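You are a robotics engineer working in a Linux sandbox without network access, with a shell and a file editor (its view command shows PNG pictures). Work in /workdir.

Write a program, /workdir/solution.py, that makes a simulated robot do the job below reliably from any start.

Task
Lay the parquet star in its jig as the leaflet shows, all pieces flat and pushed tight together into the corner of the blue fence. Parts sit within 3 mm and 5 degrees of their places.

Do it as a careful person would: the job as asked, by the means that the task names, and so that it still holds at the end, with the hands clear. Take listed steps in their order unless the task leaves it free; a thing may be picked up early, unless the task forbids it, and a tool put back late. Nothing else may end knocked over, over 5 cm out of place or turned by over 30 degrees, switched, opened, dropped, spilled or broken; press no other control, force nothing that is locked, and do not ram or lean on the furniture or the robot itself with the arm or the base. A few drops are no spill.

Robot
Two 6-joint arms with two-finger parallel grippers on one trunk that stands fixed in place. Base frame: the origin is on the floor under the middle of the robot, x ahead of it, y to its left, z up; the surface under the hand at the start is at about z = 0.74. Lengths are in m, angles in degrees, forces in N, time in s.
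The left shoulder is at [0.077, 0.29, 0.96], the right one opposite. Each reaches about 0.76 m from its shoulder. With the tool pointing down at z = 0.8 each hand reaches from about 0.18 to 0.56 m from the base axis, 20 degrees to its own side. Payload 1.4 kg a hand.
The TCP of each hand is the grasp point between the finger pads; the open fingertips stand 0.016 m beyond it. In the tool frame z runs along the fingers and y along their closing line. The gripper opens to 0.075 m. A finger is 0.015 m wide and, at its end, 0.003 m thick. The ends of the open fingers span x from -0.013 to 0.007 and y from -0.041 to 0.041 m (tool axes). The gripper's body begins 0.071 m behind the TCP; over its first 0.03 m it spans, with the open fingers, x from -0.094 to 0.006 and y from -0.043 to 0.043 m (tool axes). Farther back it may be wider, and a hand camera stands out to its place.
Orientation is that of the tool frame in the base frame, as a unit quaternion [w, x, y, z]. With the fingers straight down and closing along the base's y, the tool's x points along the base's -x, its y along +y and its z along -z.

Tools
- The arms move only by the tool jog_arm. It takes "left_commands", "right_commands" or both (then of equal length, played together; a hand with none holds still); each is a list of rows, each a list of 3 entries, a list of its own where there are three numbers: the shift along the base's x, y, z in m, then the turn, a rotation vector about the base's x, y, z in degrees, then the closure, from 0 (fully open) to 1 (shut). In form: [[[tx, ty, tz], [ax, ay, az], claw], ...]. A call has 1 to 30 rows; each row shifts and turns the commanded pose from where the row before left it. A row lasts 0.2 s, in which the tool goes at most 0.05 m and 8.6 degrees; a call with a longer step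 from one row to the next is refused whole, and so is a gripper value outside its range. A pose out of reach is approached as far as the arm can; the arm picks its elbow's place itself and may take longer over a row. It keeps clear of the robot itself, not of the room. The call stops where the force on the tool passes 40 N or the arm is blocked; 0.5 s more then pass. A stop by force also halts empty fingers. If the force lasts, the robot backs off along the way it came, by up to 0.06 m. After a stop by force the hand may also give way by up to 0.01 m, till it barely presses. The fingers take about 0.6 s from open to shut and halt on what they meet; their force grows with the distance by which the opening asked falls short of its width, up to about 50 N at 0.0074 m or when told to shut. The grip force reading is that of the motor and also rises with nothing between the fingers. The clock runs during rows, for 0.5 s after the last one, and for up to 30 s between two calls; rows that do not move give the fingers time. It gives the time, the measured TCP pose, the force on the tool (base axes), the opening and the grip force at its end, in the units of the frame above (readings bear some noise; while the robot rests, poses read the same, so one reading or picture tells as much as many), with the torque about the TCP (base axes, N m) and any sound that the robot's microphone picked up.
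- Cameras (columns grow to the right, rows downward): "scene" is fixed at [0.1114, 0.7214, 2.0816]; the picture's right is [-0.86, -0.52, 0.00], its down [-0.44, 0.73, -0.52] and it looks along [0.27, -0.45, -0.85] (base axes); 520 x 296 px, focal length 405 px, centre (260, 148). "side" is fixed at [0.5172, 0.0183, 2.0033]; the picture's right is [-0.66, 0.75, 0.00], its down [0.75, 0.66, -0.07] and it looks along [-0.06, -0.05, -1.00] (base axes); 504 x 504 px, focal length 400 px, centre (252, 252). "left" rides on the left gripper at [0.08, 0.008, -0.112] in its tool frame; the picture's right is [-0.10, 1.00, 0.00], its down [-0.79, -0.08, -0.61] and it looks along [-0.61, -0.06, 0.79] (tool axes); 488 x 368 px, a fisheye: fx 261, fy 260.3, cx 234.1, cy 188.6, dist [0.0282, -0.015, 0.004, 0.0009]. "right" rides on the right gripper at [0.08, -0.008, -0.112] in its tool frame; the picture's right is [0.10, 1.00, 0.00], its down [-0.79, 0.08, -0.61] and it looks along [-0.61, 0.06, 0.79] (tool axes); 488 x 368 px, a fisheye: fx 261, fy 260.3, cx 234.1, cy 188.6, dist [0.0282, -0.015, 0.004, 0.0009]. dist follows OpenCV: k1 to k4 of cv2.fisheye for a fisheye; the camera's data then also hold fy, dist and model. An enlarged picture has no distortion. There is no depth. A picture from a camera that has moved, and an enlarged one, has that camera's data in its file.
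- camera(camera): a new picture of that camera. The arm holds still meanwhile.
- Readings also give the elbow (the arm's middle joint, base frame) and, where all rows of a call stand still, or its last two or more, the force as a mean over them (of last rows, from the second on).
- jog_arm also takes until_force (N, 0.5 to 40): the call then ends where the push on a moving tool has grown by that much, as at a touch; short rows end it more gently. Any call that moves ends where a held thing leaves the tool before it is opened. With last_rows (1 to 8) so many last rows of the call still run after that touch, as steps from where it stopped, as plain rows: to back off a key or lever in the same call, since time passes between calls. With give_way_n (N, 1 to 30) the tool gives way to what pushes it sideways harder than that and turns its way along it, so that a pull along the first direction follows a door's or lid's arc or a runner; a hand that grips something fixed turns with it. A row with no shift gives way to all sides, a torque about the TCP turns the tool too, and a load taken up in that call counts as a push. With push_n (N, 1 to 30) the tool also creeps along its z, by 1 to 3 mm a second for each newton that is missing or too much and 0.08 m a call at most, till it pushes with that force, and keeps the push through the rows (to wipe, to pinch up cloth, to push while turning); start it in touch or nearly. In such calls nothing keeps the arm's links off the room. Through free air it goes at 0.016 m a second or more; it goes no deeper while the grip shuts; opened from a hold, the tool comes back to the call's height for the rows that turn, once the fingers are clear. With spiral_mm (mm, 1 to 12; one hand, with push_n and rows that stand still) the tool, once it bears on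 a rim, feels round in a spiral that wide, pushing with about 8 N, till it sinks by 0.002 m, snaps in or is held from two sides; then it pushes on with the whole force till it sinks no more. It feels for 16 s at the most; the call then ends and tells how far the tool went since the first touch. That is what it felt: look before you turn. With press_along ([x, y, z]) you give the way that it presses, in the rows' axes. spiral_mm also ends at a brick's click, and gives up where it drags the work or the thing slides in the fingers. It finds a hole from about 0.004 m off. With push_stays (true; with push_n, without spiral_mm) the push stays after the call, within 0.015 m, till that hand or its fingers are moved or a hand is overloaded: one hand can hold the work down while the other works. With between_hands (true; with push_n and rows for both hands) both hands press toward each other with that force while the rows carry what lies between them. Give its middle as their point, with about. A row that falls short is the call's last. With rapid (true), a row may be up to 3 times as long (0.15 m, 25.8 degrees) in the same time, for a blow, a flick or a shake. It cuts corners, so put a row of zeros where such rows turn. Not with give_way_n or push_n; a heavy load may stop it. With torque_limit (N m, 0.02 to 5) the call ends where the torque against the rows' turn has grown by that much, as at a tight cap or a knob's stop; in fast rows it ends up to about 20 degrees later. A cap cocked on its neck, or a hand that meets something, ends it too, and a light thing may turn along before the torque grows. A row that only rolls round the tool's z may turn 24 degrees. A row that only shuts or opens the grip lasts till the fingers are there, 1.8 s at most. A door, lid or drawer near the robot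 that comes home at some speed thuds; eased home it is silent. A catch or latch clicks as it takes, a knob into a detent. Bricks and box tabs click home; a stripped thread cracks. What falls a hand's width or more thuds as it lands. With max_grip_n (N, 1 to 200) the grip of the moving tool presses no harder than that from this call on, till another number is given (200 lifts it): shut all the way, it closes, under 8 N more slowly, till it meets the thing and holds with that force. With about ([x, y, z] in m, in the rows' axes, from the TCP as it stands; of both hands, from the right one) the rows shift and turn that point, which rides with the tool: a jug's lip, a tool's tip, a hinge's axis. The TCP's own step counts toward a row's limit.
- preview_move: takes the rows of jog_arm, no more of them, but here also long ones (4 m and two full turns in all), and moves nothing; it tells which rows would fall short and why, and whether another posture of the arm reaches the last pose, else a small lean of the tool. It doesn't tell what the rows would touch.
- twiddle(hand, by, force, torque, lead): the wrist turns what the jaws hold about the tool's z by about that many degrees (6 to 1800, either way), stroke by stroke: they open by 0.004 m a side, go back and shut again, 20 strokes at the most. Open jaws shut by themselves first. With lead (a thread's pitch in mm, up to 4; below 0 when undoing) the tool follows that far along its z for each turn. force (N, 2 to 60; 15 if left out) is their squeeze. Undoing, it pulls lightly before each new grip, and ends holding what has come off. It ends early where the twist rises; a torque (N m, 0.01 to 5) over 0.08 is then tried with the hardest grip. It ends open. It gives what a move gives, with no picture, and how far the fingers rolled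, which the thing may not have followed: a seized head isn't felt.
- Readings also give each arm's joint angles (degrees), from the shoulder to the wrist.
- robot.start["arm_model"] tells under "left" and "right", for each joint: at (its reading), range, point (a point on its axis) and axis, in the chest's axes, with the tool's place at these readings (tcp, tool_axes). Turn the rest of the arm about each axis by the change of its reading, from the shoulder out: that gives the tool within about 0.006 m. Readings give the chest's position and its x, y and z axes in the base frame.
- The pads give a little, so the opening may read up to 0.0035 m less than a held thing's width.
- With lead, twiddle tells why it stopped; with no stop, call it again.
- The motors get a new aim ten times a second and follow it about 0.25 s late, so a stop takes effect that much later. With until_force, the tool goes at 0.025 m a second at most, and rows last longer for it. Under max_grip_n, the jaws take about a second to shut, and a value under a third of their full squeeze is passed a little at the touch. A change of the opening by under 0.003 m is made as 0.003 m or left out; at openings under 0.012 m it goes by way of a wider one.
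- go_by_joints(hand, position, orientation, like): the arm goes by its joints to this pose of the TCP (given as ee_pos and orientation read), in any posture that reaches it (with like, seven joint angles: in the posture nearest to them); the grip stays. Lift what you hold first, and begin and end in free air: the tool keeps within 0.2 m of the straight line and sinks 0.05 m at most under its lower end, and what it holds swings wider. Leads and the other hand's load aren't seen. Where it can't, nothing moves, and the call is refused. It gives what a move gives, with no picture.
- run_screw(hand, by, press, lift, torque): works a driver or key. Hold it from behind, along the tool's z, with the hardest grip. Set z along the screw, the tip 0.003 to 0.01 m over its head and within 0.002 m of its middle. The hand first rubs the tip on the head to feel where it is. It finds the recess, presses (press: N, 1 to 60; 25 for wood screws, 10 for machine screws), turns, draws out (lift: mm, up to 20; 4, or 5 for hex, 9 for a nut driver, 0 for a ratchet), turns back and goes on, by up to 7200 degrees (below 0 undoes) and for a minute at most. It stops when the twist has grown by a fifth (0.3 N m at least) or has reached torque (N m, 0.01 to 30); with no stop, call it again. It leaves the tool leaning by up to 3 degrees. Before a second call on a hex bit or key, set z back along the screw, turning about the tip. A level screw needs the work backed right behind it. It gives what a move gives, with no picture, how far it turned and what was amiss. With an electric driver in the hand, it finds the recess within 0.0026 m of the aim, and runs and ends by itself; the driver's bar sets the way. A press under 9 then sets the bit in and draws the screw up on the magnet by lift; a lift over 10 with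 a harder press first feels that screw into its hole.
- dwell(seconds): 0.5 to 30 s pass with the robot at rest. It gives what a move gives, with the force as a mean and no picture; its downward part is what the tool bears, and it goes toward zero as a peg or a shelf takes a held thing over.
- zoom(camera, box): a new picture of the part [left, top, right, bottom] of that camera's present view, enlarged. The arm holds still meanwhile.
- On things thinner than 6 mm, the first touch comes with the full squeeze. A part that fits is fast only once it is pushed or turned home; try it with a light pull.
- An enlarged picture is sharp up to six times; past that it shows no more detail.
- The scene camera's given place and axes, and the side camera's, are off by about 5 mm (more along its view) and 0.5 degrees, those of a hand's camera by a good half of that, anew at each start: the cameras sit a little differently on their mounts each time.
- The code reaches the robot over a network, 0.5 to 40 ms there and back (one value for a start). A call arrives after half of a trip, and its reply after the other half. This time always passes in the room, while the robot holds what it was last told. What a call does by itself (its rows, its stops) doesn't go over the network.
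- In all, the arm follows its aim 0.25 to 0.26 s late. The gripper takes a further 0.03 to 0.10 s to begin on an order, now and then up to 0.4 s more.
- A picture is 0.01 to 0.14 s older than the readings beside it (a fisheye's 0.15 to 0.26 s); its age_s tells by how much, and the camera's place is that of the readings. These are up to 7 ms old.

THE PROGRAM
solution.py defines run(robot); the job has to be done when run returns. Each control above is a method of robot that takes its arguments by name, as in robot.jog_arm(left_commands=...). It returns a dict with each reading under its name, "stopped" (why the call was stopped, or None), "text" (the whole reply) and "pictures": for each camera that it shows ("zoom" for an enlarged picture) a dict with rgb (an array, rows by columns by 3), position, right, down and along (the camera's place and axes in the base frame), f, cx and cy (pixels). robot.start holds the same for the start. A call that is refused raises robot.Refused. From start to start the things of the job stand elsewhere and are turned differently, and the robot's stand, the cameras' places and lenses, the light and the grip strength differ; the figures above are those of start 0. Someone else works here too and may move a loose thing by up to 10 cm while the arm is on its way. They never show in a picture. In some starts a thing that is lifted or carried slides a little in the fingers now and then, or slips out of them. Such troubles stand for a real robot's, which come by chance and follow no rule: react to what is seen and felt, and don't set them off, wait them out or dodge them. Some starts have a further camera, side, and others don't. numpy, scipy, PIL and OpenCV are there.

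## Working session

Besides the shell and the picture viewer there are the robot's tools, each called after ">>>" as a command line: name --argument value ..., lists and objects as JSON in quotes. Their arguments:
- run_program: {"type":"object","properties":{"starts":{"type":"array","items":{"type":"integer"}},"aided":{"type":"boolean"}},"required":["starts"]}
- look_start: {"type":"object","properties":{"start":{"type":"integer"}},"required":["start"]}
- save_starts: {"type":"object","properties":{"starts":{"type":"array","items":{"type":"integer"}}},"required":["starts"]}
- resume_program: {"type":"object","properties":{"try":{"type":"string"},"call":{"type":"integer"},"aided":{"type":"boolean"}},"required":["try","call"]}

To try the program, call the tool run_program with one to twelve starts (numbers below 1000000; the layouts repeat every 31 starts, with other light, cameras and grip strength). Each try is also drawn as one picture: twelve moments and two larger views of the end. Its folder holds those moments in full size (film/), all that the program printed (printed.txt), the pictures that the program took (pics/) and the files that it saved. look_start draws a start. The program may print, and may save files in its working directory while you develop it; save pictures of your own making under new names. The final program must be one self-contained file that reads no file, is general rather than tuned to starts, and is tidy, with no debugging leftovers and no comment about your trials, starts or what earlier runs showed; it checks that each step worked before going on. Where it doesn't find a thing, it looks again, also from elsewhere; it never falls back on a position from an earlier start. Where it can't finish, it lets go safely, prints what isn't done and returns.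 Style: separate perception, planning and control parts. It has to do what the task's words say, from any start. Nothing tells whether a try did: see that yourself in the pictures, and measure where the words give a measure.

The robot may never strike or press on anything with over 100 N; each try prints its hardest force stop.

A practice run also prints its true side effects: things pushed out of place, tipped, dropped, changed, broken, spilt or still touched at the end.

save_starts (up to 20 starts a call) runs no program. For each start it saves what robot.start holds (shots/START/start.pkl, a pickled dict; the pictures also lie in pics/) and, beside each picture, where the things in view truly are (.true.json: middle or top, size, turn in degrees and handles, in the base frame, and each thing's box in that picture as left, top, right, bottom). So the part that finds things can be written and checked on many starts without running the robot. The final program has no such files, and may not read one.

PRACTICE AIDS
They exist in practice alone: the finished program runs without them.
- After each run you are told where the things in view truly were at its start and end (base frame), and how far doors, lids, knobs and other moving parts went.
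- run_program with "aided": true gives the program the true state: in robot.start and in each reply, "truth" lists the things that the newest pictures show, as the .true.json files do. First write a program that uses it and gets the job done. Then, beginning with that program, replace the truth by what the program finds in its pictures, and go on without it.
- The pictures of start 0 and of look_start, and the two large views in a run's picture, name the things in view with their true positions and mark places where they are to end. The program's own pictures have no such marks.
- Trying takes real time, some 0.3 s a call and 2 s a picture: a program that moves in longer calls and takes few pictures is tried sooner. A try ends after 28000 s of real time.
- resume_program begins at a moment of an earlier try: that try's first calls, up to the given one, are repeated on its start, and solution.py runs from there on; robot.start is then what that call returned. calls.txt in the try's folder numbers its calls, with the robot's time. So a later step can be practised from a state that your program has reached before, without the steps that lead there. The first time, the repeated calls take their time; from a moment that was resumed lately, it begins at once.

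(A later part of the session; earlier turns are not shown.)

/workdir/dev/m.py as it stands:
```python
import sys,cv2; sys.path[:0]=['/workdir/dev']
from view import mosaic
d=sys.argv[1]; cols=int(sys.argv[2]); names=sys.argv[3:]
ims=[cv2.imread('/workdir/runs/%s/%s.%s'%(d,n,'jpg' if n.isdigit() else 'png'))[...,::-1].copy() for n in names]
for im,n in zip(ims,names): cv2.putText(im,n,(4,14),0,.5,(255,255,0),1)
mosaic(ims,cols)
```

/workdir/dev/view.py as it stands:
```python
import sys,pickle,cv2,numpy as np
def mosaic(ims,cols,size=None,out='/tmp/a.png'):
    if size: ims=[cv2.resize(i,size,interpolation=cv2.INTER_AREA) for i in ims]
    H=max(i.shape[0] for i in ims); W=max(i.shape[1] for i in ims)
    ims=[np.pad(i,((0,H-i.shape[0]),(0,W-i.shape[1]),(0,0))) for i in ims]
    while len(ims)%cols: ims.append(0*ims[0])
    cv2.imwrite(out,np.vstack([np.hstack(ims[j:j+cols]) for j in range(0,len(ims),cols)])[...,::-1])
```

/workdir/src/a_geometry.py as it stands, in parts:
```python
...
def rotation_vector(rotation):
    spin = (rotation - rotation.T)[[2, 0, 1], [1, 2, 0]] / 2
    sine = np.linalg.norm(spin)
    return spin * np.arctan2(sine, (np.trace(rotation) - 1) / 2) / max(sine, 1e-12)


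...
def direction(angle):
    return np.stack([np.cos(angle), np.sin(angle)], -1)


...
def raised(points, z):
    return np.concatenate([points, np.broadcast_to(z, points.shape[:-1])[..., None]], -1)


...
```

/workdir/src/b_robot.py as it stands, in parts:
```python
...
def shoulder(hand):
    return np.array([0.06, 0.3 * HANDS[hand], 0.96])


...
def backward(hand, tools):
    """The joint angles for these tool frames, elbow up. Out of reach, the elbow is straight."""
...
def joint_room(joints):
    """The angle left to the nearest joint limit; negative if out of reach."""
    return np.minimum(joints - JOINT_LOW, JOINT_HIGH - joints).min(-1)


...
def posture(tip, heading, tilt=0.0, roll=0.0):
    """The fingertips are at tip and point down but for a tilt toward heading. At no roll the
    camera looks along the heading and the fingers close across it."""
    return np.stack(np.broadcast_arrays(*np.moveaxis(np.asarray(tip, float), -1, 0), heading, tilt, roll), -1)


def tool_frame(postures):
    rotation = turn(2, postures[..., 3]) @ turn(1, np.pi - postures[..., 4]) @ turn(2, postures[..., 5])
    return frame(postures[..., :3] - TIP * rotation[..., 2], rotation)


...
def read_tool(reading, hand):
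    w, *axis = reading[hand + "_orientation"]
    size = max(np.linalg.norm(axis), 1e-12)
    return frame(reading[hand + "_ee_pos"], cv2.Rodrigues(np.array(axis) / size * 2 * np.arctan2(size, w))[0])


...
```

```bash
cd /workdir; ls runs/019_start65 | grep -v jpg; cat > dev/lg.sh <<'EOF'
#!/bin/bash
# compact log: lg.sh run [from-pattern] [lines]
sed 's/np.float64//g' /workdir/runs/$1/log.txt | awk -v p="${2:-}" 'p==""||$0~p{on=1} on' | grep -Ev "lower True|picked True|stroke lag" | awk '!/ pic /||/LOST|FOUND|moved|\+[mwstr]|seen 0/' | sed -E 's/^ *[0-9]+ +//; s/tip \[[^]]*\] //; s/([0-9]\.[0-9])[0-9]/\1/g; s/  +/ /g' | cut -c1-${W:-170} | head -${3:-60}
EOF
chmod +x dev/lg.sh; dev/lg.sh 019_start62 "===== S2" 30; echo; dev/lg.sh 019_start73 "===== D6" 24; echo; dev/lg.sh 019_start71 "===== D3" 24
```

```text
calls.txt
end.png
film
film.png
log.txt
pics
printed.txt
snap
solution.py
world.pkl
===== S2
CARRY right s11 (571,-257,43) (571,-258,746 h43 t12 r0) open 73 -> (-64,-202,0) final cost 1.4
carried True off [-0.4 1.2] 0.7
PUSH left s11 (530,-135,-0) (499,-175,762 h-53 t43 r0) open 0 by [24. 24.] gain 14.9 expect (540,-122,-1)
pushed (540,-124,-1) miss [-0.1 -2.2] -0.2 | B(1.3,1.0,0.0) S1(0.9,0.5,0.2) T2(2.3,0.9,-0.1) D2(-1.0,-2.0,-0.3) D4(-0.9,0.5,-0.9) S2(0.9,-2.5,-0.3)
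PUSH right s11 (540,-124,-1) (502,-149,761 h-2 t38 r0) open 0 by [14. 17.] gain 1.3 expect (540,-121,-1)
pushed (540,-124,-1) miss [-0.1 -3.4] -0.2 | B(1.6,1.0,0.0) S1(0.9,0.4,0.3) T2(2.4,0.8,-0.1) D1(1.1,0.4,0.2) D2(-0.9,-2.1,-0.5) D4(-0.8,0.5,-1.0) S2(0.9,-3.3,-0.3)
PUSH right s11 (540,-124,-1) (493,-159,759 h92 t15 r0) open 27 by [14. 11.] gain 1.5 expect (540,-122,-1)
pushed (540,-123,-1) miss [-0.2 -1.1] 0.1 | A(0.9,1.1,-0.1) B(1.5,1.0,0.1) S1(1.1,0.5,0.2) T2(2.4,0.8,-0.1) D1(1.1,0.4,0.2) D2(-0.9,-2.2,-0.5) D4(-0.7,0.5,-0.8) S2(0.8,-2
PUSH right s11 (540,-123,-1) (501,-146,760 h21 t30 r0) open 0 by [17. 14.] gain 0.7 expect (541,-121,-1)
pushed (540,-123,-1) miss [-0.2 -2.1] -0.1 | A(0.8,1.2,-0.0) B(1.7,0.6,-0.2) S1(1.0,0.4,0.1) T2(2.7,0.7,-0.4) D1(1.1,0.3,0.1) D2(-0.9,-2.3,-0.7) D4(-0.7,0.5,-0.9) S2(1.0,
PUSH right s11 (540,-123,-1) (489,-153,758 h-91 t6 r0) open 27 by [16. 15.] gain 1.0 expect (541,-121,-1)
pic 74 r seen 5 0.9 w18 moved 4
pushed (540,-120,-0) miss [-0.4 1.1] 0.7 | A(0.6,0.9,-0.2) B(1.6,0.7,-0.2) S1(1.0,0.5,0.0) T2(2.7,0.8,-0.4) D1(1.0,0.6,0.0) D2(-1.1,-2.2,-0.6) D4(-0.7,0.6,-0.9) S2(0.6,1.
fetch ['t2']
PUSH right r3 (477,54,179) (400,23,759 h-43 t15 r0) open 0 by [0. 0.] gain -0.0 expect (477,54,179)
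pushed (477,53,180) miss [-0.4 -0.1] 0.3 | A(0.7,0.9,-0.2) B(1.3,0.6,0.2) S1(1.0,0.7,0.2) D1(0.9,0.6,0.0) D2(-0.8,-1.9,-0.7) S2(0.9,1.1,0.3)
fetch ['t2']
PUSH left r3 (477,53,180) (379,27,758 h-91 t0 r0) open 75 by [0. 0.] gain -0.0 expect (477,53,180)
pushed (476,54,179) miss [-0.6 0.3] -0.1 | A(0.9,0.7,-0.3) B(0.7,1.0,0.2) S1(0.9,1.1,0.3) D1(0.7,0.8,0.0) D2(-0.6,-1.3,-1.0) S2(0.8,1.4,-0.0)
fetch ['t2']
PUSH left r3 (476,54,179) (393,19,761 h50 t30 r0) open 21 by [0. 0.] gain -0.0 expect (476,54,179)
pushed (476,54,179) miss [0.1 0.1] -0.0 | A(1.0,0.6,-0.2) B(0.8,1.1,0.2) S1(1.0,1.3,0.3) D1(0.7,0.9,0.2) D2(-0.4,-1.2,-1.3) D4(-0.7,0.5,-1.0) S2(0.9,1.5,0.0)
fetch ['t2']
PUSH left m6 (455,-7,111) (423,1,761 h-57 t34 r0) open 0 by [0. 0.] gain -0.0 expect (455,-7,111)
pushed (455,-8,111) miss [ 0.2 -1.2] 0.3 | A(1.2,0.4,-0.1) B(3.8,1.1,0.6) S1(1.0,1.3,0.2) D1(0.6,0.9,0.3) D2(-0.2,-1.0,-1.3) D3(0.0,1.0,0.9) S2(1.1,1.8,0.0)
fetch ['t2']
PUSH right m6 (455,-8,111) (460,-67,759 h10 t14 r0) open 0 by [-0. 0.] gain -0.0 expect (455,-8,111)
pushed (455,-7,111) miss [-0.0 0.7] -0.3 | A(1.1,0.6,-0.0) B(1.3,0.9,0.1) S1(1.0,1.0,0.1) D1(1.0,0.6,0.0) D2(-0.4,-1.2,-1.2) D3(-0.2,1.0,0.6) S2(1.0,1.5,0.0)
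fetch ['t2']

===== D6
SEARCH, have 17
pic 90 l seen 0 0.0 
pic 96 l seen 9 0.8 J0.6 FOUND w16(297,-162,80)
pic 101 r seen 13 0.8 J0.7 FOUND m15(393,-362,100)
pic 102 r seen 6 0.7 FOUND w17(288,-297,98)
CARRY right w17 (287,-297,98) (286,-300,744 h76 t0 r0) open 57 -> (-174,-114,-22) final cost 1.1
carried True off [0.0 0.6] 0.6
PUSH right w17 (425,-54,-24) (398,-76,758 h-16 t5 r0) open 0 by [10. 19.] gain 9.6 expect (431,-43,-24)
pushed (432,-42,-23) miss [0.8 1.2] 0.7 | A(1.6,-1.6,-0.2) B(-0.1,1.3,0.1) S1(0.9,1.0,0.4) T1(1.1,-0.5,-0.4) T2(2.3,0.7,-0.1) D2(1.3,0.3,0.1) D4(1.6,1.1,-0.1) D3(1.5,0.3,
fetch ['t7']
PUSH right s5 (415,5,-92) (373,-12,761 h36 t30 r0) open 0 by [0. 0.] gain -0.0 expect (415,5,-92)
pushed (415,6,-92) miss [0.1 0.3] 0.1 | A(1.4,-1.9,-0.3) B(0.2,1.4,-0.0) S1(1.0,0.8,0.2) T1(1.1,-0.4,-0.3) D2(1.4,0.4,0.1) D4(1.7,1.1,-0.1) D3(1.6,0.3,-0.2) S2(1.0,0.4,-0
fetch ['t7']
pic 108 l seen 12 0.8 J0.6 LOST w16 0.7
PUSH left s5 (415,5,-91) (372,26,759 h-33 t19 r0) open 0 by [ 0. -0.] gain -0.0 expect (415,5,-91)
pushed (416,5,-92) miss [ 0.3 -0.0] -0.3 | A(1.0,-2.0,-0.2) B(0.1,1.1,0.1) S1(0.8,0.9,0.0) T1(1.0,-0.4,-0.2) D1(0.8,0.6,0.3) D2(1.3,0.3,0.2) D4(1.8,1.1,-0.0) D3(1.4,0.3,-
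fetch ['t7']
PUSH right w9 (500,-17,-114) (463,-81,758 h28 t2 r0) open 0 by [0. 0.] gain -0.0 expect (500,-17,-114)
pushed (499,-17,-114) miss [-0.1 0.2] 0.2 | A(1.2,-1.8,-0.1) B(0.6,1.1,-0.0) S1(0.8,0.7,-0.1) D1(1.0,0.4,-0.1) D2(1.2,0.8,0.4) D4(1.6,1.0,-0.1) D3(1.7,0.4,-0.3) S3(1.8,1.
fetch ['t7']
PUSH right r1 (481,45,178) (358,45,761 h45 t31 r0) open 0 by [ 0. -0.] gain -0.0 expect (481,45,178)
pushed (481,45,178) miss [-0.0 0.0] 0.1 | A(1.1,-2.0,-0.3) B(0.5,1.0,0.1) S1(1.0,0.5,0.0) D1(1.1,0.3,-0.2) D2(1.2,0.3,0.1) D4(1.7,1.0,-0.0) D3(1.7,0.3,-0.3) S3(1.8,0.9,0.
fetch ['t7']

===== D3
CARRY left w8 (297,363,175) (300,362,748 h-27 t35 r0) open 57 -> (-83,-155,157) final cost 2.3
lower False [ 5.3 -1.7 44.3] F [ 2.6 1.2 -0.6]
picked False 57.0
carried False off [-188.1 509.5] 20.2
CARRY left w8 (298,363,175) (300,362,748 h-28 t35 r0) open 57 -> (-83,-155,157) final cost 2.3
lower False [ 4.5 -1.1 44.0] F [2.1 1.8 0.4]
picked False 57.0
carried False off [-188.0 509.9] 20.1
CARRY left w8 (298,363,175) (300,362,748 h-28 t35 r0) open 57 -> (-83,-155,157) final cost 2.3
lower False [ 3.4 -1.2 43.6] F [ 2.1 0.2 -0.1]
picked False 57.0
carried False off [-188.3 509.9] 20.1
CARRY left w8 (297,363,175) (300,362,748 h-28 t35 r0) open 57 -> (-83,-155,157) final cost 2.3
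lower False [ 3.9 -2.9 44.9 ] F [ 0.7 -0.2 1.2]
picked False 57.0
carried False off [-188.1 509.5] 19.9
CARRY left w8 (298,363,175) (300,362,748 h-28 t35 r0) open 57 -> (-83,-155,157) final cost 2.3
lower False [ 4.1 -0.7 44.6] F [ 1.8 1.2 -0.5]
picked False 57.0
carried False off [-188.2 510.0] 20.0
CARRY left w8 (297,363,175) (300,362,748 h-28 t35 r0) open 57 -> (-83,-155,157) final cost 2.3
lower False [ 4.9 -2.0 44.7 ] F [2.3 0.7 0.4]
picked False 57.0
```

View /workdir/runs/019_start65/end.png

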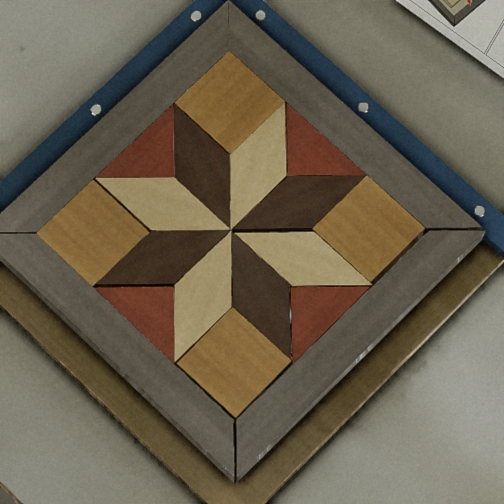

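```bash
cd /workdir; W=150 dev/lg.sh 019_start64 "===== T3" 34; echo; W=130 dev/lg.sh 019_start67 "===== A" 90 | grep -v "^fetch"; python - <<'EOF'
import sys; sys.path[:0]=['/workdir/src']
from h_job import *
print(backward('left',tool_frame(posture((.3,.362,.748),-28*DEG,35*DEG)))/DEG, backward('left',tool_frame(posture((.304,.361,.792),-28*DEG,35*DEG)))/DEG)
EOF
```

```text
===== T3
CARRY left t9 (272,400,-173) (272,394,746 h7 t12 r0) open 57 -> (-307,-146,107) STAGE cost 6.2
lower False [-1.8 -0.5 12.6] F [-1.2 0.4 2. ]
picked False 57.4
carried False off [ -0.7 418.8] 78.3
CARRY left t9 (272,399,-173) (272,393,746 h7 t12 r0) open 57 -> (-308,-174,100) STAGE cost 6.2
lower False [-1.5 1.5 11.6] F [-0.5 -0.5 0.7]
picked False 57.4
carried False off [ 0.7 446.1] 86.1
CARRY left t9 (273,400,-173) (273,393,746 h7 t12 r0) open 57 -> (-300,-114,86) STAGE cost 6.2
lower False [-1.3 1.0 10.8] F [ 0.1 -1. 3. ]
picked False 57.4
carried False off [ -7.0 387.0] 100.2
CARRY left t9 (273,400,-173) (272,393,746 h7 t12 r0) open 57 -> (-309,-170,60) STAGE cost 6.2
lower False [-0.7 1.1 11.7] F [ 0. -0.2 1.8]
picked False 57.4
carried False off [ 2.4 442.4] 125.7
CARRY left t9 (273,400,-173) (272,393,746 h7 t12 r0) open 57 -> (-318,-17,83) STAGE cost 6.4
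lower False [-1.3 0.7 10.7] F [1.1 0.3 1.1]
picked False 57.4
carried False off [ 10.2 289.7] 103.0
CARRY left t9 (272,400,-173) (272,393,746 h7 t12 r0) open 57 -> (-243,-93,130) STAGE cost 6.3
lower False [-1.8 0.9 11.4] F [-0.9 -0.3 1.8]
picked False 57.4
carried False off [-64.5 365.8] 55.4
CARRY left t9 (272,400,-173) (272,393,746 h7 t12 r0) open 57 -> (-239,-134,44) STAGE cost 6.0
lower False [-1.9 1.0 11.7] F [0.2 0.3 3.4]
picked False 57.4
carried False off [-68.0 406.3] 142.3
CARRY left t9 (272,399,-173) (272,393,746 h7 t12 r0) open 57 -> (-312,-151,86) STAGE cost 6.2
lower False [-1.3 0.5 10.5 ] F [-0.1 -0.3 1.9]
picked False 57.4
carried False off [ 4.9 423.5] 99.6
CARRY left t9 (272,400,-173) (272,393,746 h7 t12 r0) open 57 -> (-312,-165,93) STAGE cost 6.2

===== A
PUSH right r14 (650,-364,-91) (683,-432,749 h-0 t38 r0) open 0 by [-78. -1.] gain 25.1 expect (615,-365,-122)
pic 16 r seen 6 0.8 J0.8 r14 moved 18 t16 moved 9
pushed (605,-362,-113) miss [-10.2 2.7] 9.5 | 
CARRY right r14 (605,-362,-113) (607,-357,746 h-113 t-15 r0) open 37 -> (-263,-149,77) STAGE cost 12.5
lower False [ 0.2 2.6 10.1] F [-4. -1.3 8.6]
picked False 37.0
carried False off [ 190.5 -274.3] 171.2
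CARRY right r14 (606,-362,-112) (608,-357,746 h-112 t-15 r0) open 37 -> (-268,-157,80) STAGE cost 12.6
lower False [-0.6 2.5 9.9] F [-5.2 -0.4 9. ]
picked False 37.0
carried False off [ 196.0 -265.8] 168.3
CARRY right r14 (608,-360,-112) (609,-357,748 h68 t35 r0) open 39 -> (-193,-155,-61) STAGE cost 13.2
picked False 39.3
pic 19 r seen 6 0.8 J0.8 r14 moved 7
carried False off [ 121.9 -261.1] -49.6
CARRY right r14 (609,-353,-111) (610,-351,748 h69 t35 r0) open 41 -> (-204,-145,115) STAGE cost 13.3
picked False 40.3
pic 20 r seen 6 0.7 J0.8 r14 moved 5
carried False off [ 128.7 -271.6] 135.5
CARRY right r14 (604,-353,-110) (606,-348,746 h-110 t-15 r0) open 36 -> (-241,-151,95) STAGE cost 12.9
picked False 35.5
pic 21 r seen 5 0.8 s13 moved 5 r14 moved 4
pic 22 r seen 6 0.7 J0.7 r14 moved 8
carried False off [ 161.5 -260.9] 157.3
CARRY right r14 (601,-348,-109) (603,-343,746 h-109 t-15 r0) open 37 -> (-225,-166,106) STAGE cost 12.7
picked False 37.4
carried False off [ 141.8 -245.7 ] 146.3
CARRY right r14 (599,-346,-108) (601,-341,746 h-108 t-15 r0) open 37 -> (-243,-154,83) STAGE cost 12.7
picked False 36.3
pic 25 r seen 5 0.7 r14 moved 7
pic 26 r seen 6 0.7 J0.7 r14 moved 11
carried False off [ 159.6 -253.9] 169.5
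CARRY right r14 (599,-342,-108) (601,-337,746 h-108 t-15 r0) open 37 -> (-196,-164,95) STAGE cost 12.9
picked False 37.4
pic 27 r seen 5 0.8 r14 moved 5 LOST t17 0.8
pic 28 r seen 4 0.8 J0.8 LOST r14 0.4
carried False off [ 113.3 -244.2] 156.0
PUSH left r5 (655,240,-90) (681,347,750 h-16 t43 r0) open 0 by [-67. -41.] gain 26.5 expect (641,212,-63)
pic 31 l seen 5 0.8 J0.8 r5 moved 24
pushed (625,208,-75) miss [-16.2 -4.1] -11.2 | 
CARRY left r5 (625,208,-75) (631,187,749 h-75 t45 r0) open 35 -> (-173,-82,-6) STAGE cost 14.3
carried True off [-1.8 0.6] 0.1
CARRY right r5 (510,-15,-7) (514,-15,761 h-7 t45 r0) open 46 -> (-89,-159,90) final cost 7.5
pic 36 r seen 5 0.7 J0.8 +s20(633,-162,-1)
carried True off [-2.8 -0.1] -0.9
PUSH right r5 (594,-92,89) (568,-136,761 h7 t35 r0) open 0 by [54. 59.] gain 39.7 expect (635,-61,72)
pic 37 r seen 5 0.8 J0.8 r5 moved 40 LOST s20 0.6
pushed (638,-86,92) miss [ 2.8 -24.6] 20.9 | A(-33.5,-31.5,2.9)
PUSH right r5 (638,-86,92) (612,-140,761 h50 t40 r0) open 16 by [48. 59.] gain 43.2 expect (672,-55,89)
pic 38 r seen 4 0.7 J0.7 r5 moved 14
pushed (673,-69,89) miss [ 0.8 -14.4] -0.3 | A(1.1,-15.0,-0.3)
PUSH right r5 (673,-69,89) (680,-196,762 h-8 t50 r0) open 0 by [-2. 32.] gain 13.3 expect (672,-55,90)
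pushed (672,-54,89) miss [-0.0 1.0] -0.9 | A(0.6,0.8,-0.3)
===== B
PUSH right r15 (713,-421,88) (757,-405,749 h-9 t47 r-66) open 0 by [-81. 22.] gain 51.4 expect (648,-405,109)
pic 41 r seen 3 0.8 r15 moved 24
pushed (643,-404,94) miss [-5.4 1.8] -15.7 | A(0.5,0.8,-0.3)
PUSH right r15 (643,-404,94) (674,-348,749 h-6 t33 r0) open 0 by [-47. -9.] gain 20.3 expect (620,-412,110)
pic 42 r seen 3 0.7 LOST s12 0.9 s13 moved 7 r15 moved 44
pic 43 r seen 6 0.6 J0.4 r15 moved 18
pushed (596,-409,84) miss [-23.4 3.4] -26.6 | 
PUSH right r15 (596,-409,84) (556,-490,749 h-56 t42 r0) open 16 by [ 63. -19.] gain 12.8 expect (615,-416,107)
pic 44 r seen 4 0.7 FOUND s12(542,-254,78) r15 moved 18
pushed (628,-411,99) miss [12.5 5.2] -8.1 | 
PUSH right r15 (628,-411,99) (653,-355,749 h-36 t34 r0) open 0 by [-36. -2.] gain 11.6 expect (613,-412,111)
pic 45 r seen 4 0.6 s12 moved 7 r15 moved 12
pic 46 r seen 3 0.7 r5 moved 5 s13 moved 10 r15 moved 8
pushed (610,-411,106) miss [-2.9 0.8] -4.8 | A(5.5,0.8,-0.2)
CARRY right r15 (610,-411,106) (611,-414,748 h-74 t35 r0) open 46 -> (-136,-26,-180) final cost 2.4
carried True off [-0.8 1.9] -0.1
PUSH right r15 (549,44,179) (452,17,761 h40 t34 r0) open 21 by [27. 20.] gain 17.4 expect (565,54,180)
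pic 49 r seen 6 0.7 J0.7 LOST w2 0.8
pushed (566,55,180) miss [0.5 0.7] 0.0 | 
===== S1
pic 50 r seen 3 0.8 LOST s12 0.6
pic 53 r seen 5 0.8 FOUND w2(500,331,111)
CARRY right s4 (393,68,86) (397,68,749 h-4 t45 r0) open 73 -> (-64,-70,90) final cost 2.1
pic 55 r seen 7 0.7 J0.7 s4 moved 5
carried True off [3.4 3.0] -0.4
PUSH right s4 (625,-0,89) (627,-41,761 h-7 t41 r0) open 0 by [ 5. 30.] gain 11.6 expect (631,12,89)
pushed (627,12,89) miss [-3.9 -0.3 ] 0.1 | S1(-3.8,0.5,-0.7)
PUSH right s4 (627,12,89) (587,-6,761 h-1 t34 r0) open 27 by [21. -6.] gain 2.8 expect (631,11,89)
pushed (632,11,90) miss [ 0.5 -0.3 ] 0.3 | S1(1.0,0.1,0.3)
[-27.68213929  10.49998801 158.05193866 -10.09432242  61.72332466
 -50.19509232] [-26.91821897  -2.00847841 154.18318815   5.90342272  62.00618489
 -49.39037972]
```

```bash
cd /workdir; python dev/m.py 019_start67 4 15 16 17 18 19 22 26 28; cat > solution.py <<'EOF'
import sys; sys.path[:0]=['/workdir/dev','/workdir/src']
from tracing import *
def run(robot):
    hand='left'; cur=read_tool(robot.start,hand)
    def rows(Ts):
        a=cur; out=[]
        for T in Ts: out.append([(T[:3,3]-a[:3,3]).tolist(),(rotation_vector(T[:3,:3]@a[:3,:3].T)/DEG).tolist(),0]); a=T
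        return out
    for P in ([posture((.272,.393,.746),7*DEG,12*DEG)],[posture((.3,.362,z),-28*DEG,35*DEG) for z in (.82,.8,.78,.76,.748)],[posture((.4,.3,.76),0,0)]):
        t=time.time(); r=robot.preview_move(left_commands=rows(tool_frame(np.array(P)))); print(time.time()-t,{k:v for k,v in r.items()})
EOF
```

```text
(no output)
```

View /tmp/a.png

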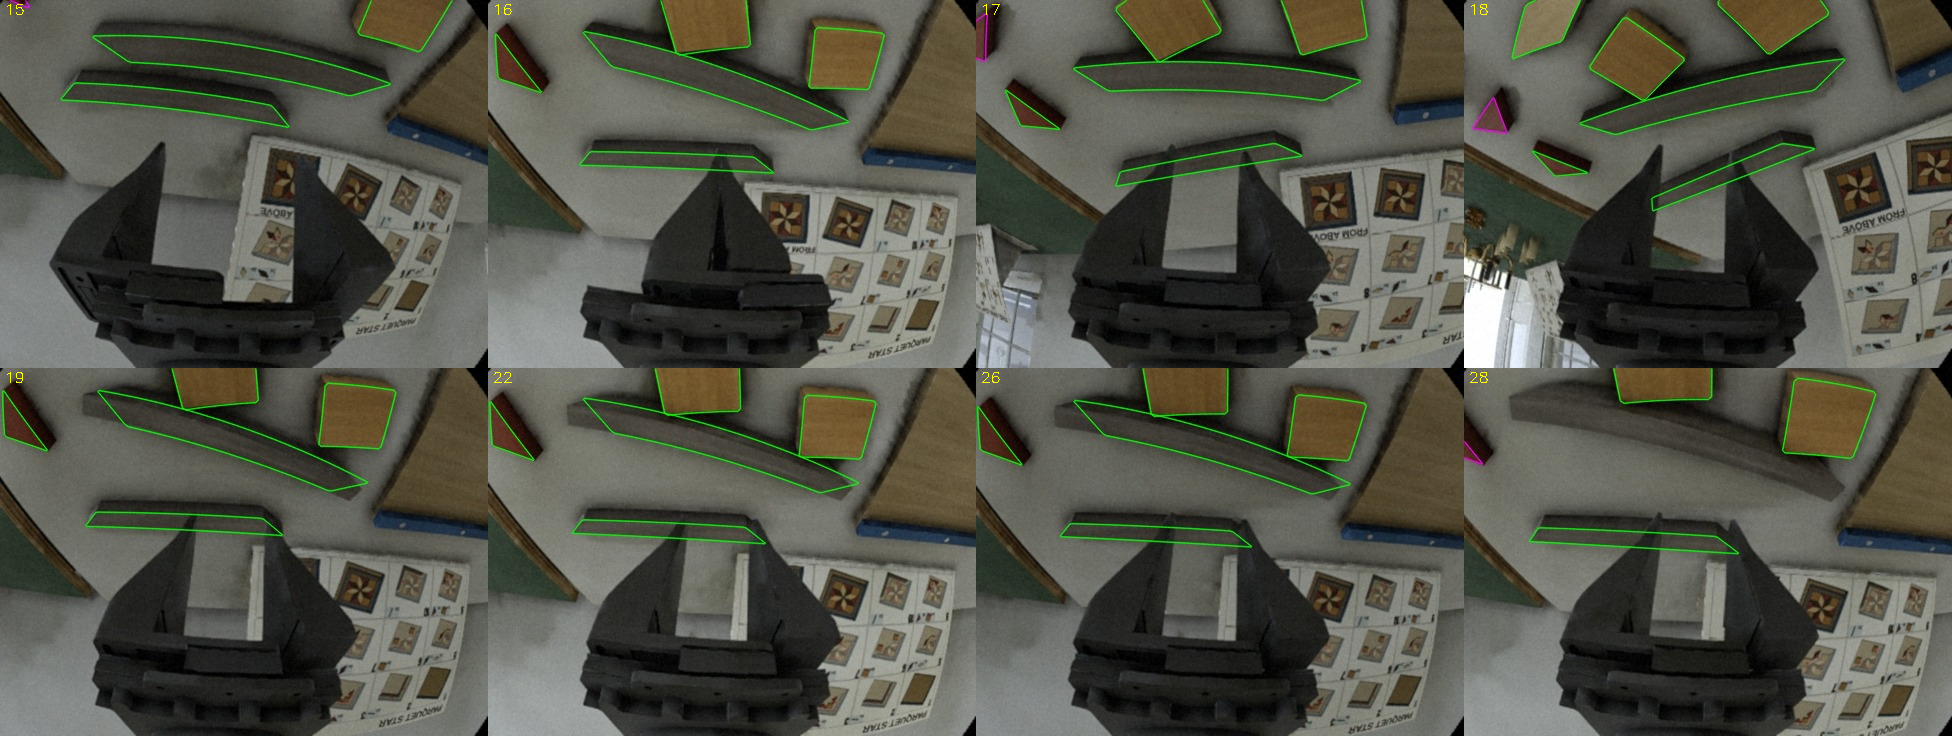

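>>> run_program --starts '[0]'

```text
start 0: the program ran to its end; ended at 0 s after 3 calls; force stops 0; side effects: none; picture: runs/020_start0/film.png
truly, at the start (base frame, m): maple diamond middle [0.348, 0.192, 0.749], turned -89.0 degrees; walnut diamond middle [0.294, -0.284, 0.749], turned -91.0 degrees; maple diamond middle [0.3, -0.109, 0.749], turned -67.0 degrees; walnut diamond middle [0.452, -0.273, 0.749], turned -81.0 degrees; maple diamond middle [0.326, -0.421, 0.749], turned -84.0 degrees; walnut diamond middle [0.294, 0.362, 0.749], turned -44.0 degrees; maple diamond middle [0.39, -0.42, 0.749], turned -92.0 degrees; walnut diamond middle [0.405, 0.343, 0.749], turned -89.0 degrees; oak square middle [0.423, 0.159, 0.749], turned -91.0 degrees; cherry triangle middle [0.48, 0.324, 0.749], turned 0.0 degrees; ash border strip middle [0.551, 0.271, 0.749], turned -90.0 degrees; oak square middle [0.571, -0.252, 0.749], turned -137.0 degrees; cherry triangle middle [0.477, -0.382, 0.749], turned -25.0 degrees; ash border strip middle [0.562, -0.43, 0.749], turned 91.0 degrees; oak square middle [0.467, 0.24, 0.749], turned -103.0 degrees; cherry triangle middle [0.509, 0.457, 0.749], turned -157.0 degrees
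truly, at the end (base frame, m): maple diamond middle [0.348, 0.192, 0.749], turned -89.0 degrees; walnut diamond middle [0.294, -0.284, 0.749], turned -91.0 degrees; maple diamond middle [0.3, -0.109, 0.749], turned -67.0 degrees; walnut diamond middle [0.452, -0.273, 0.749], turned -81.0 degrees; maple diamond middle [0.326, -0.421, 0.749], turned -84.0 degrees; walnut diamond middle [0.294, 0.362, 0.749], turned -44.0 degrees; maple diamond middle [0.39, -0.42, 0.749], turned -92.0 degrees; walnut diamond middle [0.405, 0.343, 0.749], turned -89.0 degrees; oak square middle [0.423, 0.159, 0.749], turned -91.0 degrees; cherry triangle middle [0.48, 0.324, 0.749], turned 0.0 degrees; ash border strip middle [0.551, 0.271, 0.749], turned -90.0 degrees; oak square middle [0.571, -0.252, 0.749], turned -137.0 degrees; cherry triangle middle [0.477, -0.382, 0.749], turned -25.0 degrees; ash border strip middle [0.562, -0.43, 0.749], turned 91.0 degrees; oak square middle [0.467, 0.24, 0.749], turned -103.0 degrees; cherry triangle middle [0.509, 0.457, 0.749], turned -157.0 degrees
0.14973068237304688 {'stopped': None, 'text': "left hand would fall short: row 1 (row 1: the arm would meet the robot's body; short by 0.019 m and 1.0 degrees; no clear posture reaches the last pose from here; it does with the tool turned by [-12.0, 9.0, -2.0] degrees about the base axes)", 'left hand would fall short': "row 1 (row 1: the arm would meet the robot's body; short by 0.019 m and 1.0 degrees; no clear posture reaches the last pose from here; it does with the tool turned by [-12.0, 9.0, -2.0] degrees about the base axes)", 'pictures': {}}
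0.09449052810668945 {'stopped': None, 'text': "left hand would fall short: row 3, 4, 5 (row 3: the arm would meet the robot's body; short by 0.016 m and 0.0 degrees; no clear posture reaches the last pose from here; it does with the tool turned by [-11.0, 6.0, -9.0] degrees about the base axes)", 'left hand would fall short': "row 3, 4, 5 (row 3: the arm would meet the robot's body; short by 0.016 m and 0.0 degrees; no clear posture reaches the last pose from here; it does with the tool turned by [-11.0, 6.0, -9.0] degrees about the base axes)", 'pictures': {}}
0.0622258186340332 {'stopped': None, 'text': 'every row is in reach', 'every row is in reach': '', 'pictures': {}}
```

```bash
cd /workdir; grep -A22 "===== A" runs/019_start67/log.txt | sed 's/np.float64//g' | cut -c1-170; cat > solution.py <<'EOF'
import sys; sys.path[:0]=['/workdir/dev','/workdir/src']
from tracing import *
import re
def run(robot):
    rng=np.random.default_rng(len(os.getcwd())+int(os.getcwd().split('start')[1])); out=[]; t0=time.time()
    while time.time()-t0<100:
        hand=rng.choice(list(HANDS)); cur=read_tool(robot.start,hand)
        az=rng.uniform(-75,60)*DEG*HANDS[hand]; r=rng.uniform(.13,.42); P=posture(raised(shoulder(hand)[:2]+r*direction(az),rng.choice([.745,.757,rng.uniform(.75,.95)])),az+rng.uniform(-110,110)*DEG,rng.uniform(-15,50)*DEG)
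        if P[0]<.17: continue
        T=tool_frame(P)
        if joint_room(backward(hand,T))<0: continue
        r=robot.preview_move(**{hand+'_commands':[[(T[:3,3]-cur[:3,3]).tolist(),(rotation_vector(T[:3,:3]@cur[:3,:3].T)/DEG).tolist(),0]]})
        out.append((hand,P,r['text']))
    pickle.dump(out,open('prev.pkl','wb')); print(len(out))
EOF
```

```text
  53 ===== A
  53 fetch ['r5', 'r6', 'r14', 'r15']
  57       pic 15 r tip [-1.03 -2.97  2.3 ] seen 4 0.84 J0.84 
  58 PUSH right r14 (650,-364,-91) (683,-432,749 h-0 t38 r0) open 0 by [-78.  -1.] gain 25.1 expect (615,-365,-122)
  60     lower True [-0.71 -0.05  3.24] F [ 0.2 -0.2  2. ]
  64     stroke lag [2.71 0.13 0.93] F [ 5.8 -0.8 -1. ]
  68       pic 16 r tip [ 0.78  0.44 -0.62] seen 6 0.84 J0.81 r14 moved 18 t16 moved 9
  68    pushed (605,-362,-113) miss [-10.21   2.79] 9.5 | 
  68 CARRY right r14 (605,-362,-113) (607,-357,746 h-113 t-15 r0) open 37 -> (-263,-149,77) STAGE cost 12.5
  72     lower False [ 0.23  2.63 10.17] F [-4.  -1.3  8.6]
  72     picked False 37.0
  76       pic 17 r tip [-0.34 -0.39 -0.14] seen 5 0.86  
  76    carried False off [ 190.59 -274.34] 171.2
  76 CARRY right r14 (606,-362,-112) (608,-357,746 h-112 t-15 r0) open 37 -> (-268,-157,80) STAGE cost 12.6
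  80     lower False [-0.65  2.53  9.95] F [-5.2 -0.4  9. ]
  80     picked False 37.0
  84       pic 18 r tip [ 2.35 -0.66 -1.21] seen 6 0.83  
  84    carried False off [ 196.03 -265.84] 168.3
  84 CARRY right r14 (608,-360,-112) (609,-357,748 h68 t35 r0) open 39 -> (-193,-155,-61) STAGE cost 13.2
  88     lower True [2.46 0.2  1.9 ] F [-8.3  1.4  0.6]
  89     picked False 39.3
  93       pic 19 r tip [-0.99  2.16  0.84] seen 6 0.81 J0.83 r14 moved 7
  93    carried False off [ 121.95 -261.13] -49.6
```

>>> run_program --starts '[0,3]'

```text
start 0: the program ran to its end; ended at 22 s after 1311 calls; force stops 0; side effects: none; picture: runs/021_start0/film.png
truly, at the start (base frame, m): maple diamond middle [0.348, 0.192, 0.749], turned -89.0 degrees; walnut diamond middle [0.294, -0.284, 0.749], turned -91.0 degrees; maple diamond middle [0.3, -0.109, 0.749], turned -67.0 degrees; walnut diamond middle [0.452, -0.273, 0.749], turned -81.0 degrees; maple diamond middle [0.326, -0.421, 0.749], turned -84.0 degrees; walnut diamond middle [0.294, 0.362, 0.749], turned -44.0 degrees; maple diamond middle [0.39, -0.42, 0.749], turned -92.0 degrees; walnut diamond middle [0.405, 0.343, 0.749], turned -89.0 degrees; oak square middle [0.423, 0.159, 0.749], turned -91.0 degrees; cherry triangle middle [0.48, 0.324, 0.749], turned 0.0 degrees; ash border strip middle [0.551, 0.271, 0.749], turned -90.0 degrees; oak square middle [0.571, -0.252, 0.749], turned -137.0 degrees; cherry triangle middle [0.477, -0.382, 0.749], turned -25.0 degrees; ash border strip middle [0.562, -0.43, 0.749], turned 91.0 degrees; oak square middle [0.467, 0.24, 0.749], turned -103.0 degrees; cherry triangle middle [0.509, 0.457, 0.749], turned -157.0 degrees
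truly, at the end (base frame, m): maple diamond middle [0.348, 0.192, 0.749], turned -89.0 degrees; walnut diamond middle [0.294, -0.284, 0.749], turned -91.0 degrees; maple diamond middle [0.3, -0.109, 0.749], turned -67.0 degrees; walnut diamond middle [0.452, -0.273, 0.749], turned -81.0 degrees; maple diamond middle [0.326, -0.421, 0.749], turned -84.0 degrees; walnut diamond middle [0.294, 0.362, 0.749], turned -44.0 degrees; maple diamond middle [0.39, -0.42, 0.749], turned -92.0 degrees; walnut diamond middle [0.405, 0.343, 0.749], turned -89.0 degrees; oak square middle [0.423, 0.159, 0.749], turned -91.0 degrees; cherry triangle middle [0.48, 0.324, 0.749], turned 0.0 degrees; ash border strip middle [0.551, 0.271, 0.749], turned -90.0 degrees; oak square middle [0.571, -0.252, 0.749], turned -137.0 degrees; cherry triangle middle [0.477, -0.382, 0.749], turned -25.0 degrees; ash border strip middle [0.562, -0.43, 0.749], turned 91.0 degrees; oak square middle [0.467, 0.24, 0.749], turned -103.0 degrees; cherry triangle middle [0.509, 0.457, 0.749], turned -157.0 degrees
1311

start 3: the program ran to its end; ended at 34 s after 1263 calls; force stops 0; side effects: none; picture: runs/021_start3/film.png
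truly, at the start (base frame, m): maple diamond middle [0.354, 0.179, 0.749], turned -61.0 degrees; walnut diamond middle [0.332, -0.187, 0.749], turned -89.0 degrees; maple diamond middle [0.44, 0.185, 0.749], turned -92.0 degrees; walnut diamond middle [0.418, -0.242, 0.749], turned -65.0 degrees; maple diamond middle [0.388, -0.366, 0.749], turned -105.0 degrees; walnut diamond middle [0.334, 0.041, 0.749], turned 64.0 degrees; maple diamond middle [0.371, -0.475, 0.749], turned -7.0 degrees; walnut diamond middle [0.372, 0.328, 0.749], turned -171.0 degrees; oak square middle [0.515, 0.165, 0.749], turned -82.0 degrees; cherry triangle middle [0.368, 0.476, 0.749], turned 9.0 degrees; ash border strip middle [0.625, 0.276, 0.749], turned -89.0 degrees; oak square middle [0.511, -0.26, 0.749], turned -35.0 degrees; cherry triangle middle [0.484, -0.591, 0.749], turned -79.0 degrees; ash border strip middle [0.591, -0.363, 0.749], turned -92.0 degrees; oak square middle [0.516, 0.284, 0.749], turned -127.0 degrees; cherry triangle middle [0.468, 0.447, 0.749], turned -103.0 degrees
truly, at the end (base frame, m): maple diamond middle [0.354, 0.179, 0.749], turned -61.0 degrees; walnut diamond middle [0.332, -0.187, 0.749], turned -89.0 degrees; maple diamond middle [0.44, 0.185, 0.749], turned -92.0 degrees; walnut diamond middle [0.418, -0.242, 0.749], turned -65.0 degrees; maple diamond middle [0.388, -0.366, 0.749], turned -105.0 degrees; walnut diamond middle [0.334, 0.041, 0.749], turned 64.0 degrees; maple diamond middle [0.371, -0.475, 0.749], turned -7.0 degrees; walnut diamond middle [0.372, 0.328, 0.749], turned -171.0 degrees; oak square middle [0.515, 0.165, 0.749], turned -82.0 degrees; cherry triangle middle [0.368, 0.476, 0.749], turned 9.0 degrees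; ash border strip middle [0.625, 0.276, 0.749], turned -89.0 degrees; oak square middle [0.511, -0.26, 0.749], turned -35.0 degrees; cherry triangle middle [0.484, -0.591, 0.749], turned -79.0 degrees; ash border strip middle [0.591, -0.363, 0.749], turned -92.0 degrees; oak square middle [0.516, 0.284, 0.749], turned -127.0 degrees; cherry triangle middle [0.468, 0.447, 0.749], turned -103.0 degrees
1263
```

```bash
cd /workdir; ls; wc -l src/*.py dev/*; ls runs
```

```text
dev
peek.py
pics
runs
shots
solution.py
src
start0
util.py
    280 src/a_geometry.py
    140 src/b_robot.py
    252 src/c_vision.py
    456 src/d_world.py
     96 src/e_slide.py
    436 src/f_plan.py
    141 src/g_control.py
    250 src/h_job.py
      0 dev/__pycache__
      5 dev/ed.py
     34 dev/kin.py
     66 dev/lab.py
     63 dev/layouts.pkl
      3 dev/lg.sh
      6 dev/m.py
     66 dev/mock.py
     40 dev/real.py
     55 dev/rig.py
     12 dev/rp.py
     40 dev/sv.py
     18 dev/t1.py
     19 dev/t10.py
     34 dev/t11.py
     22 dev/t12.py
     46 dev/t13.py
     39 dev/t14.py
     23 dev/t15.py
      7 dev/t16.py
     13 dev/t17.py
     31 dev/t18.py
     21 dev/t19.py
      8 dev/t2.py
     32 dev/t20.py
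     14 dev/t21.py
     14 dev/t22.py
     32 dev/t23.py
     18 dev/t24.py
     10 dev/t25.py
     20 dev/t26.py
     15 dev/t27.py
     11 dev/t28.py
     20 dev/t29.py
     14 dev/t3.py
     10 dev/t30.py
      8 dev/t31.py
     12 dev/t32.py
      7 dev/t33.py
     30 dev/t4.py
     34 dev/t5.py
     78 dev/t6.py
     23 dev/t7.py
     26 dev/t8.py
     25 dev/t9.py
     50 dev/tracing.py
     82 dev/trk.py
     16 dev/util.py
      7 dev/view.py
   3330 total
003_start0
004_start6
005_start6
006_start6
007_start6
008_start6
009_start6
010_start0
010_start2
010_start4
010_start40
010_start5
010_start9
011_start0
012_start2
012_start4
012_start40
012_start9
013_start4
014_start3
014_start5
015_start3
016_start0
017_start33
017_start41
017_start46
017_start48
017_start50
017_start53
017_start54
017_start56
017_start58
017_start60
018_start56
019_start62
019_start64
019_start65
019_start67
019_start71
019_start73
020_start0
021_start0
021_start3wc: dev/__pycache__: Is a directory
```

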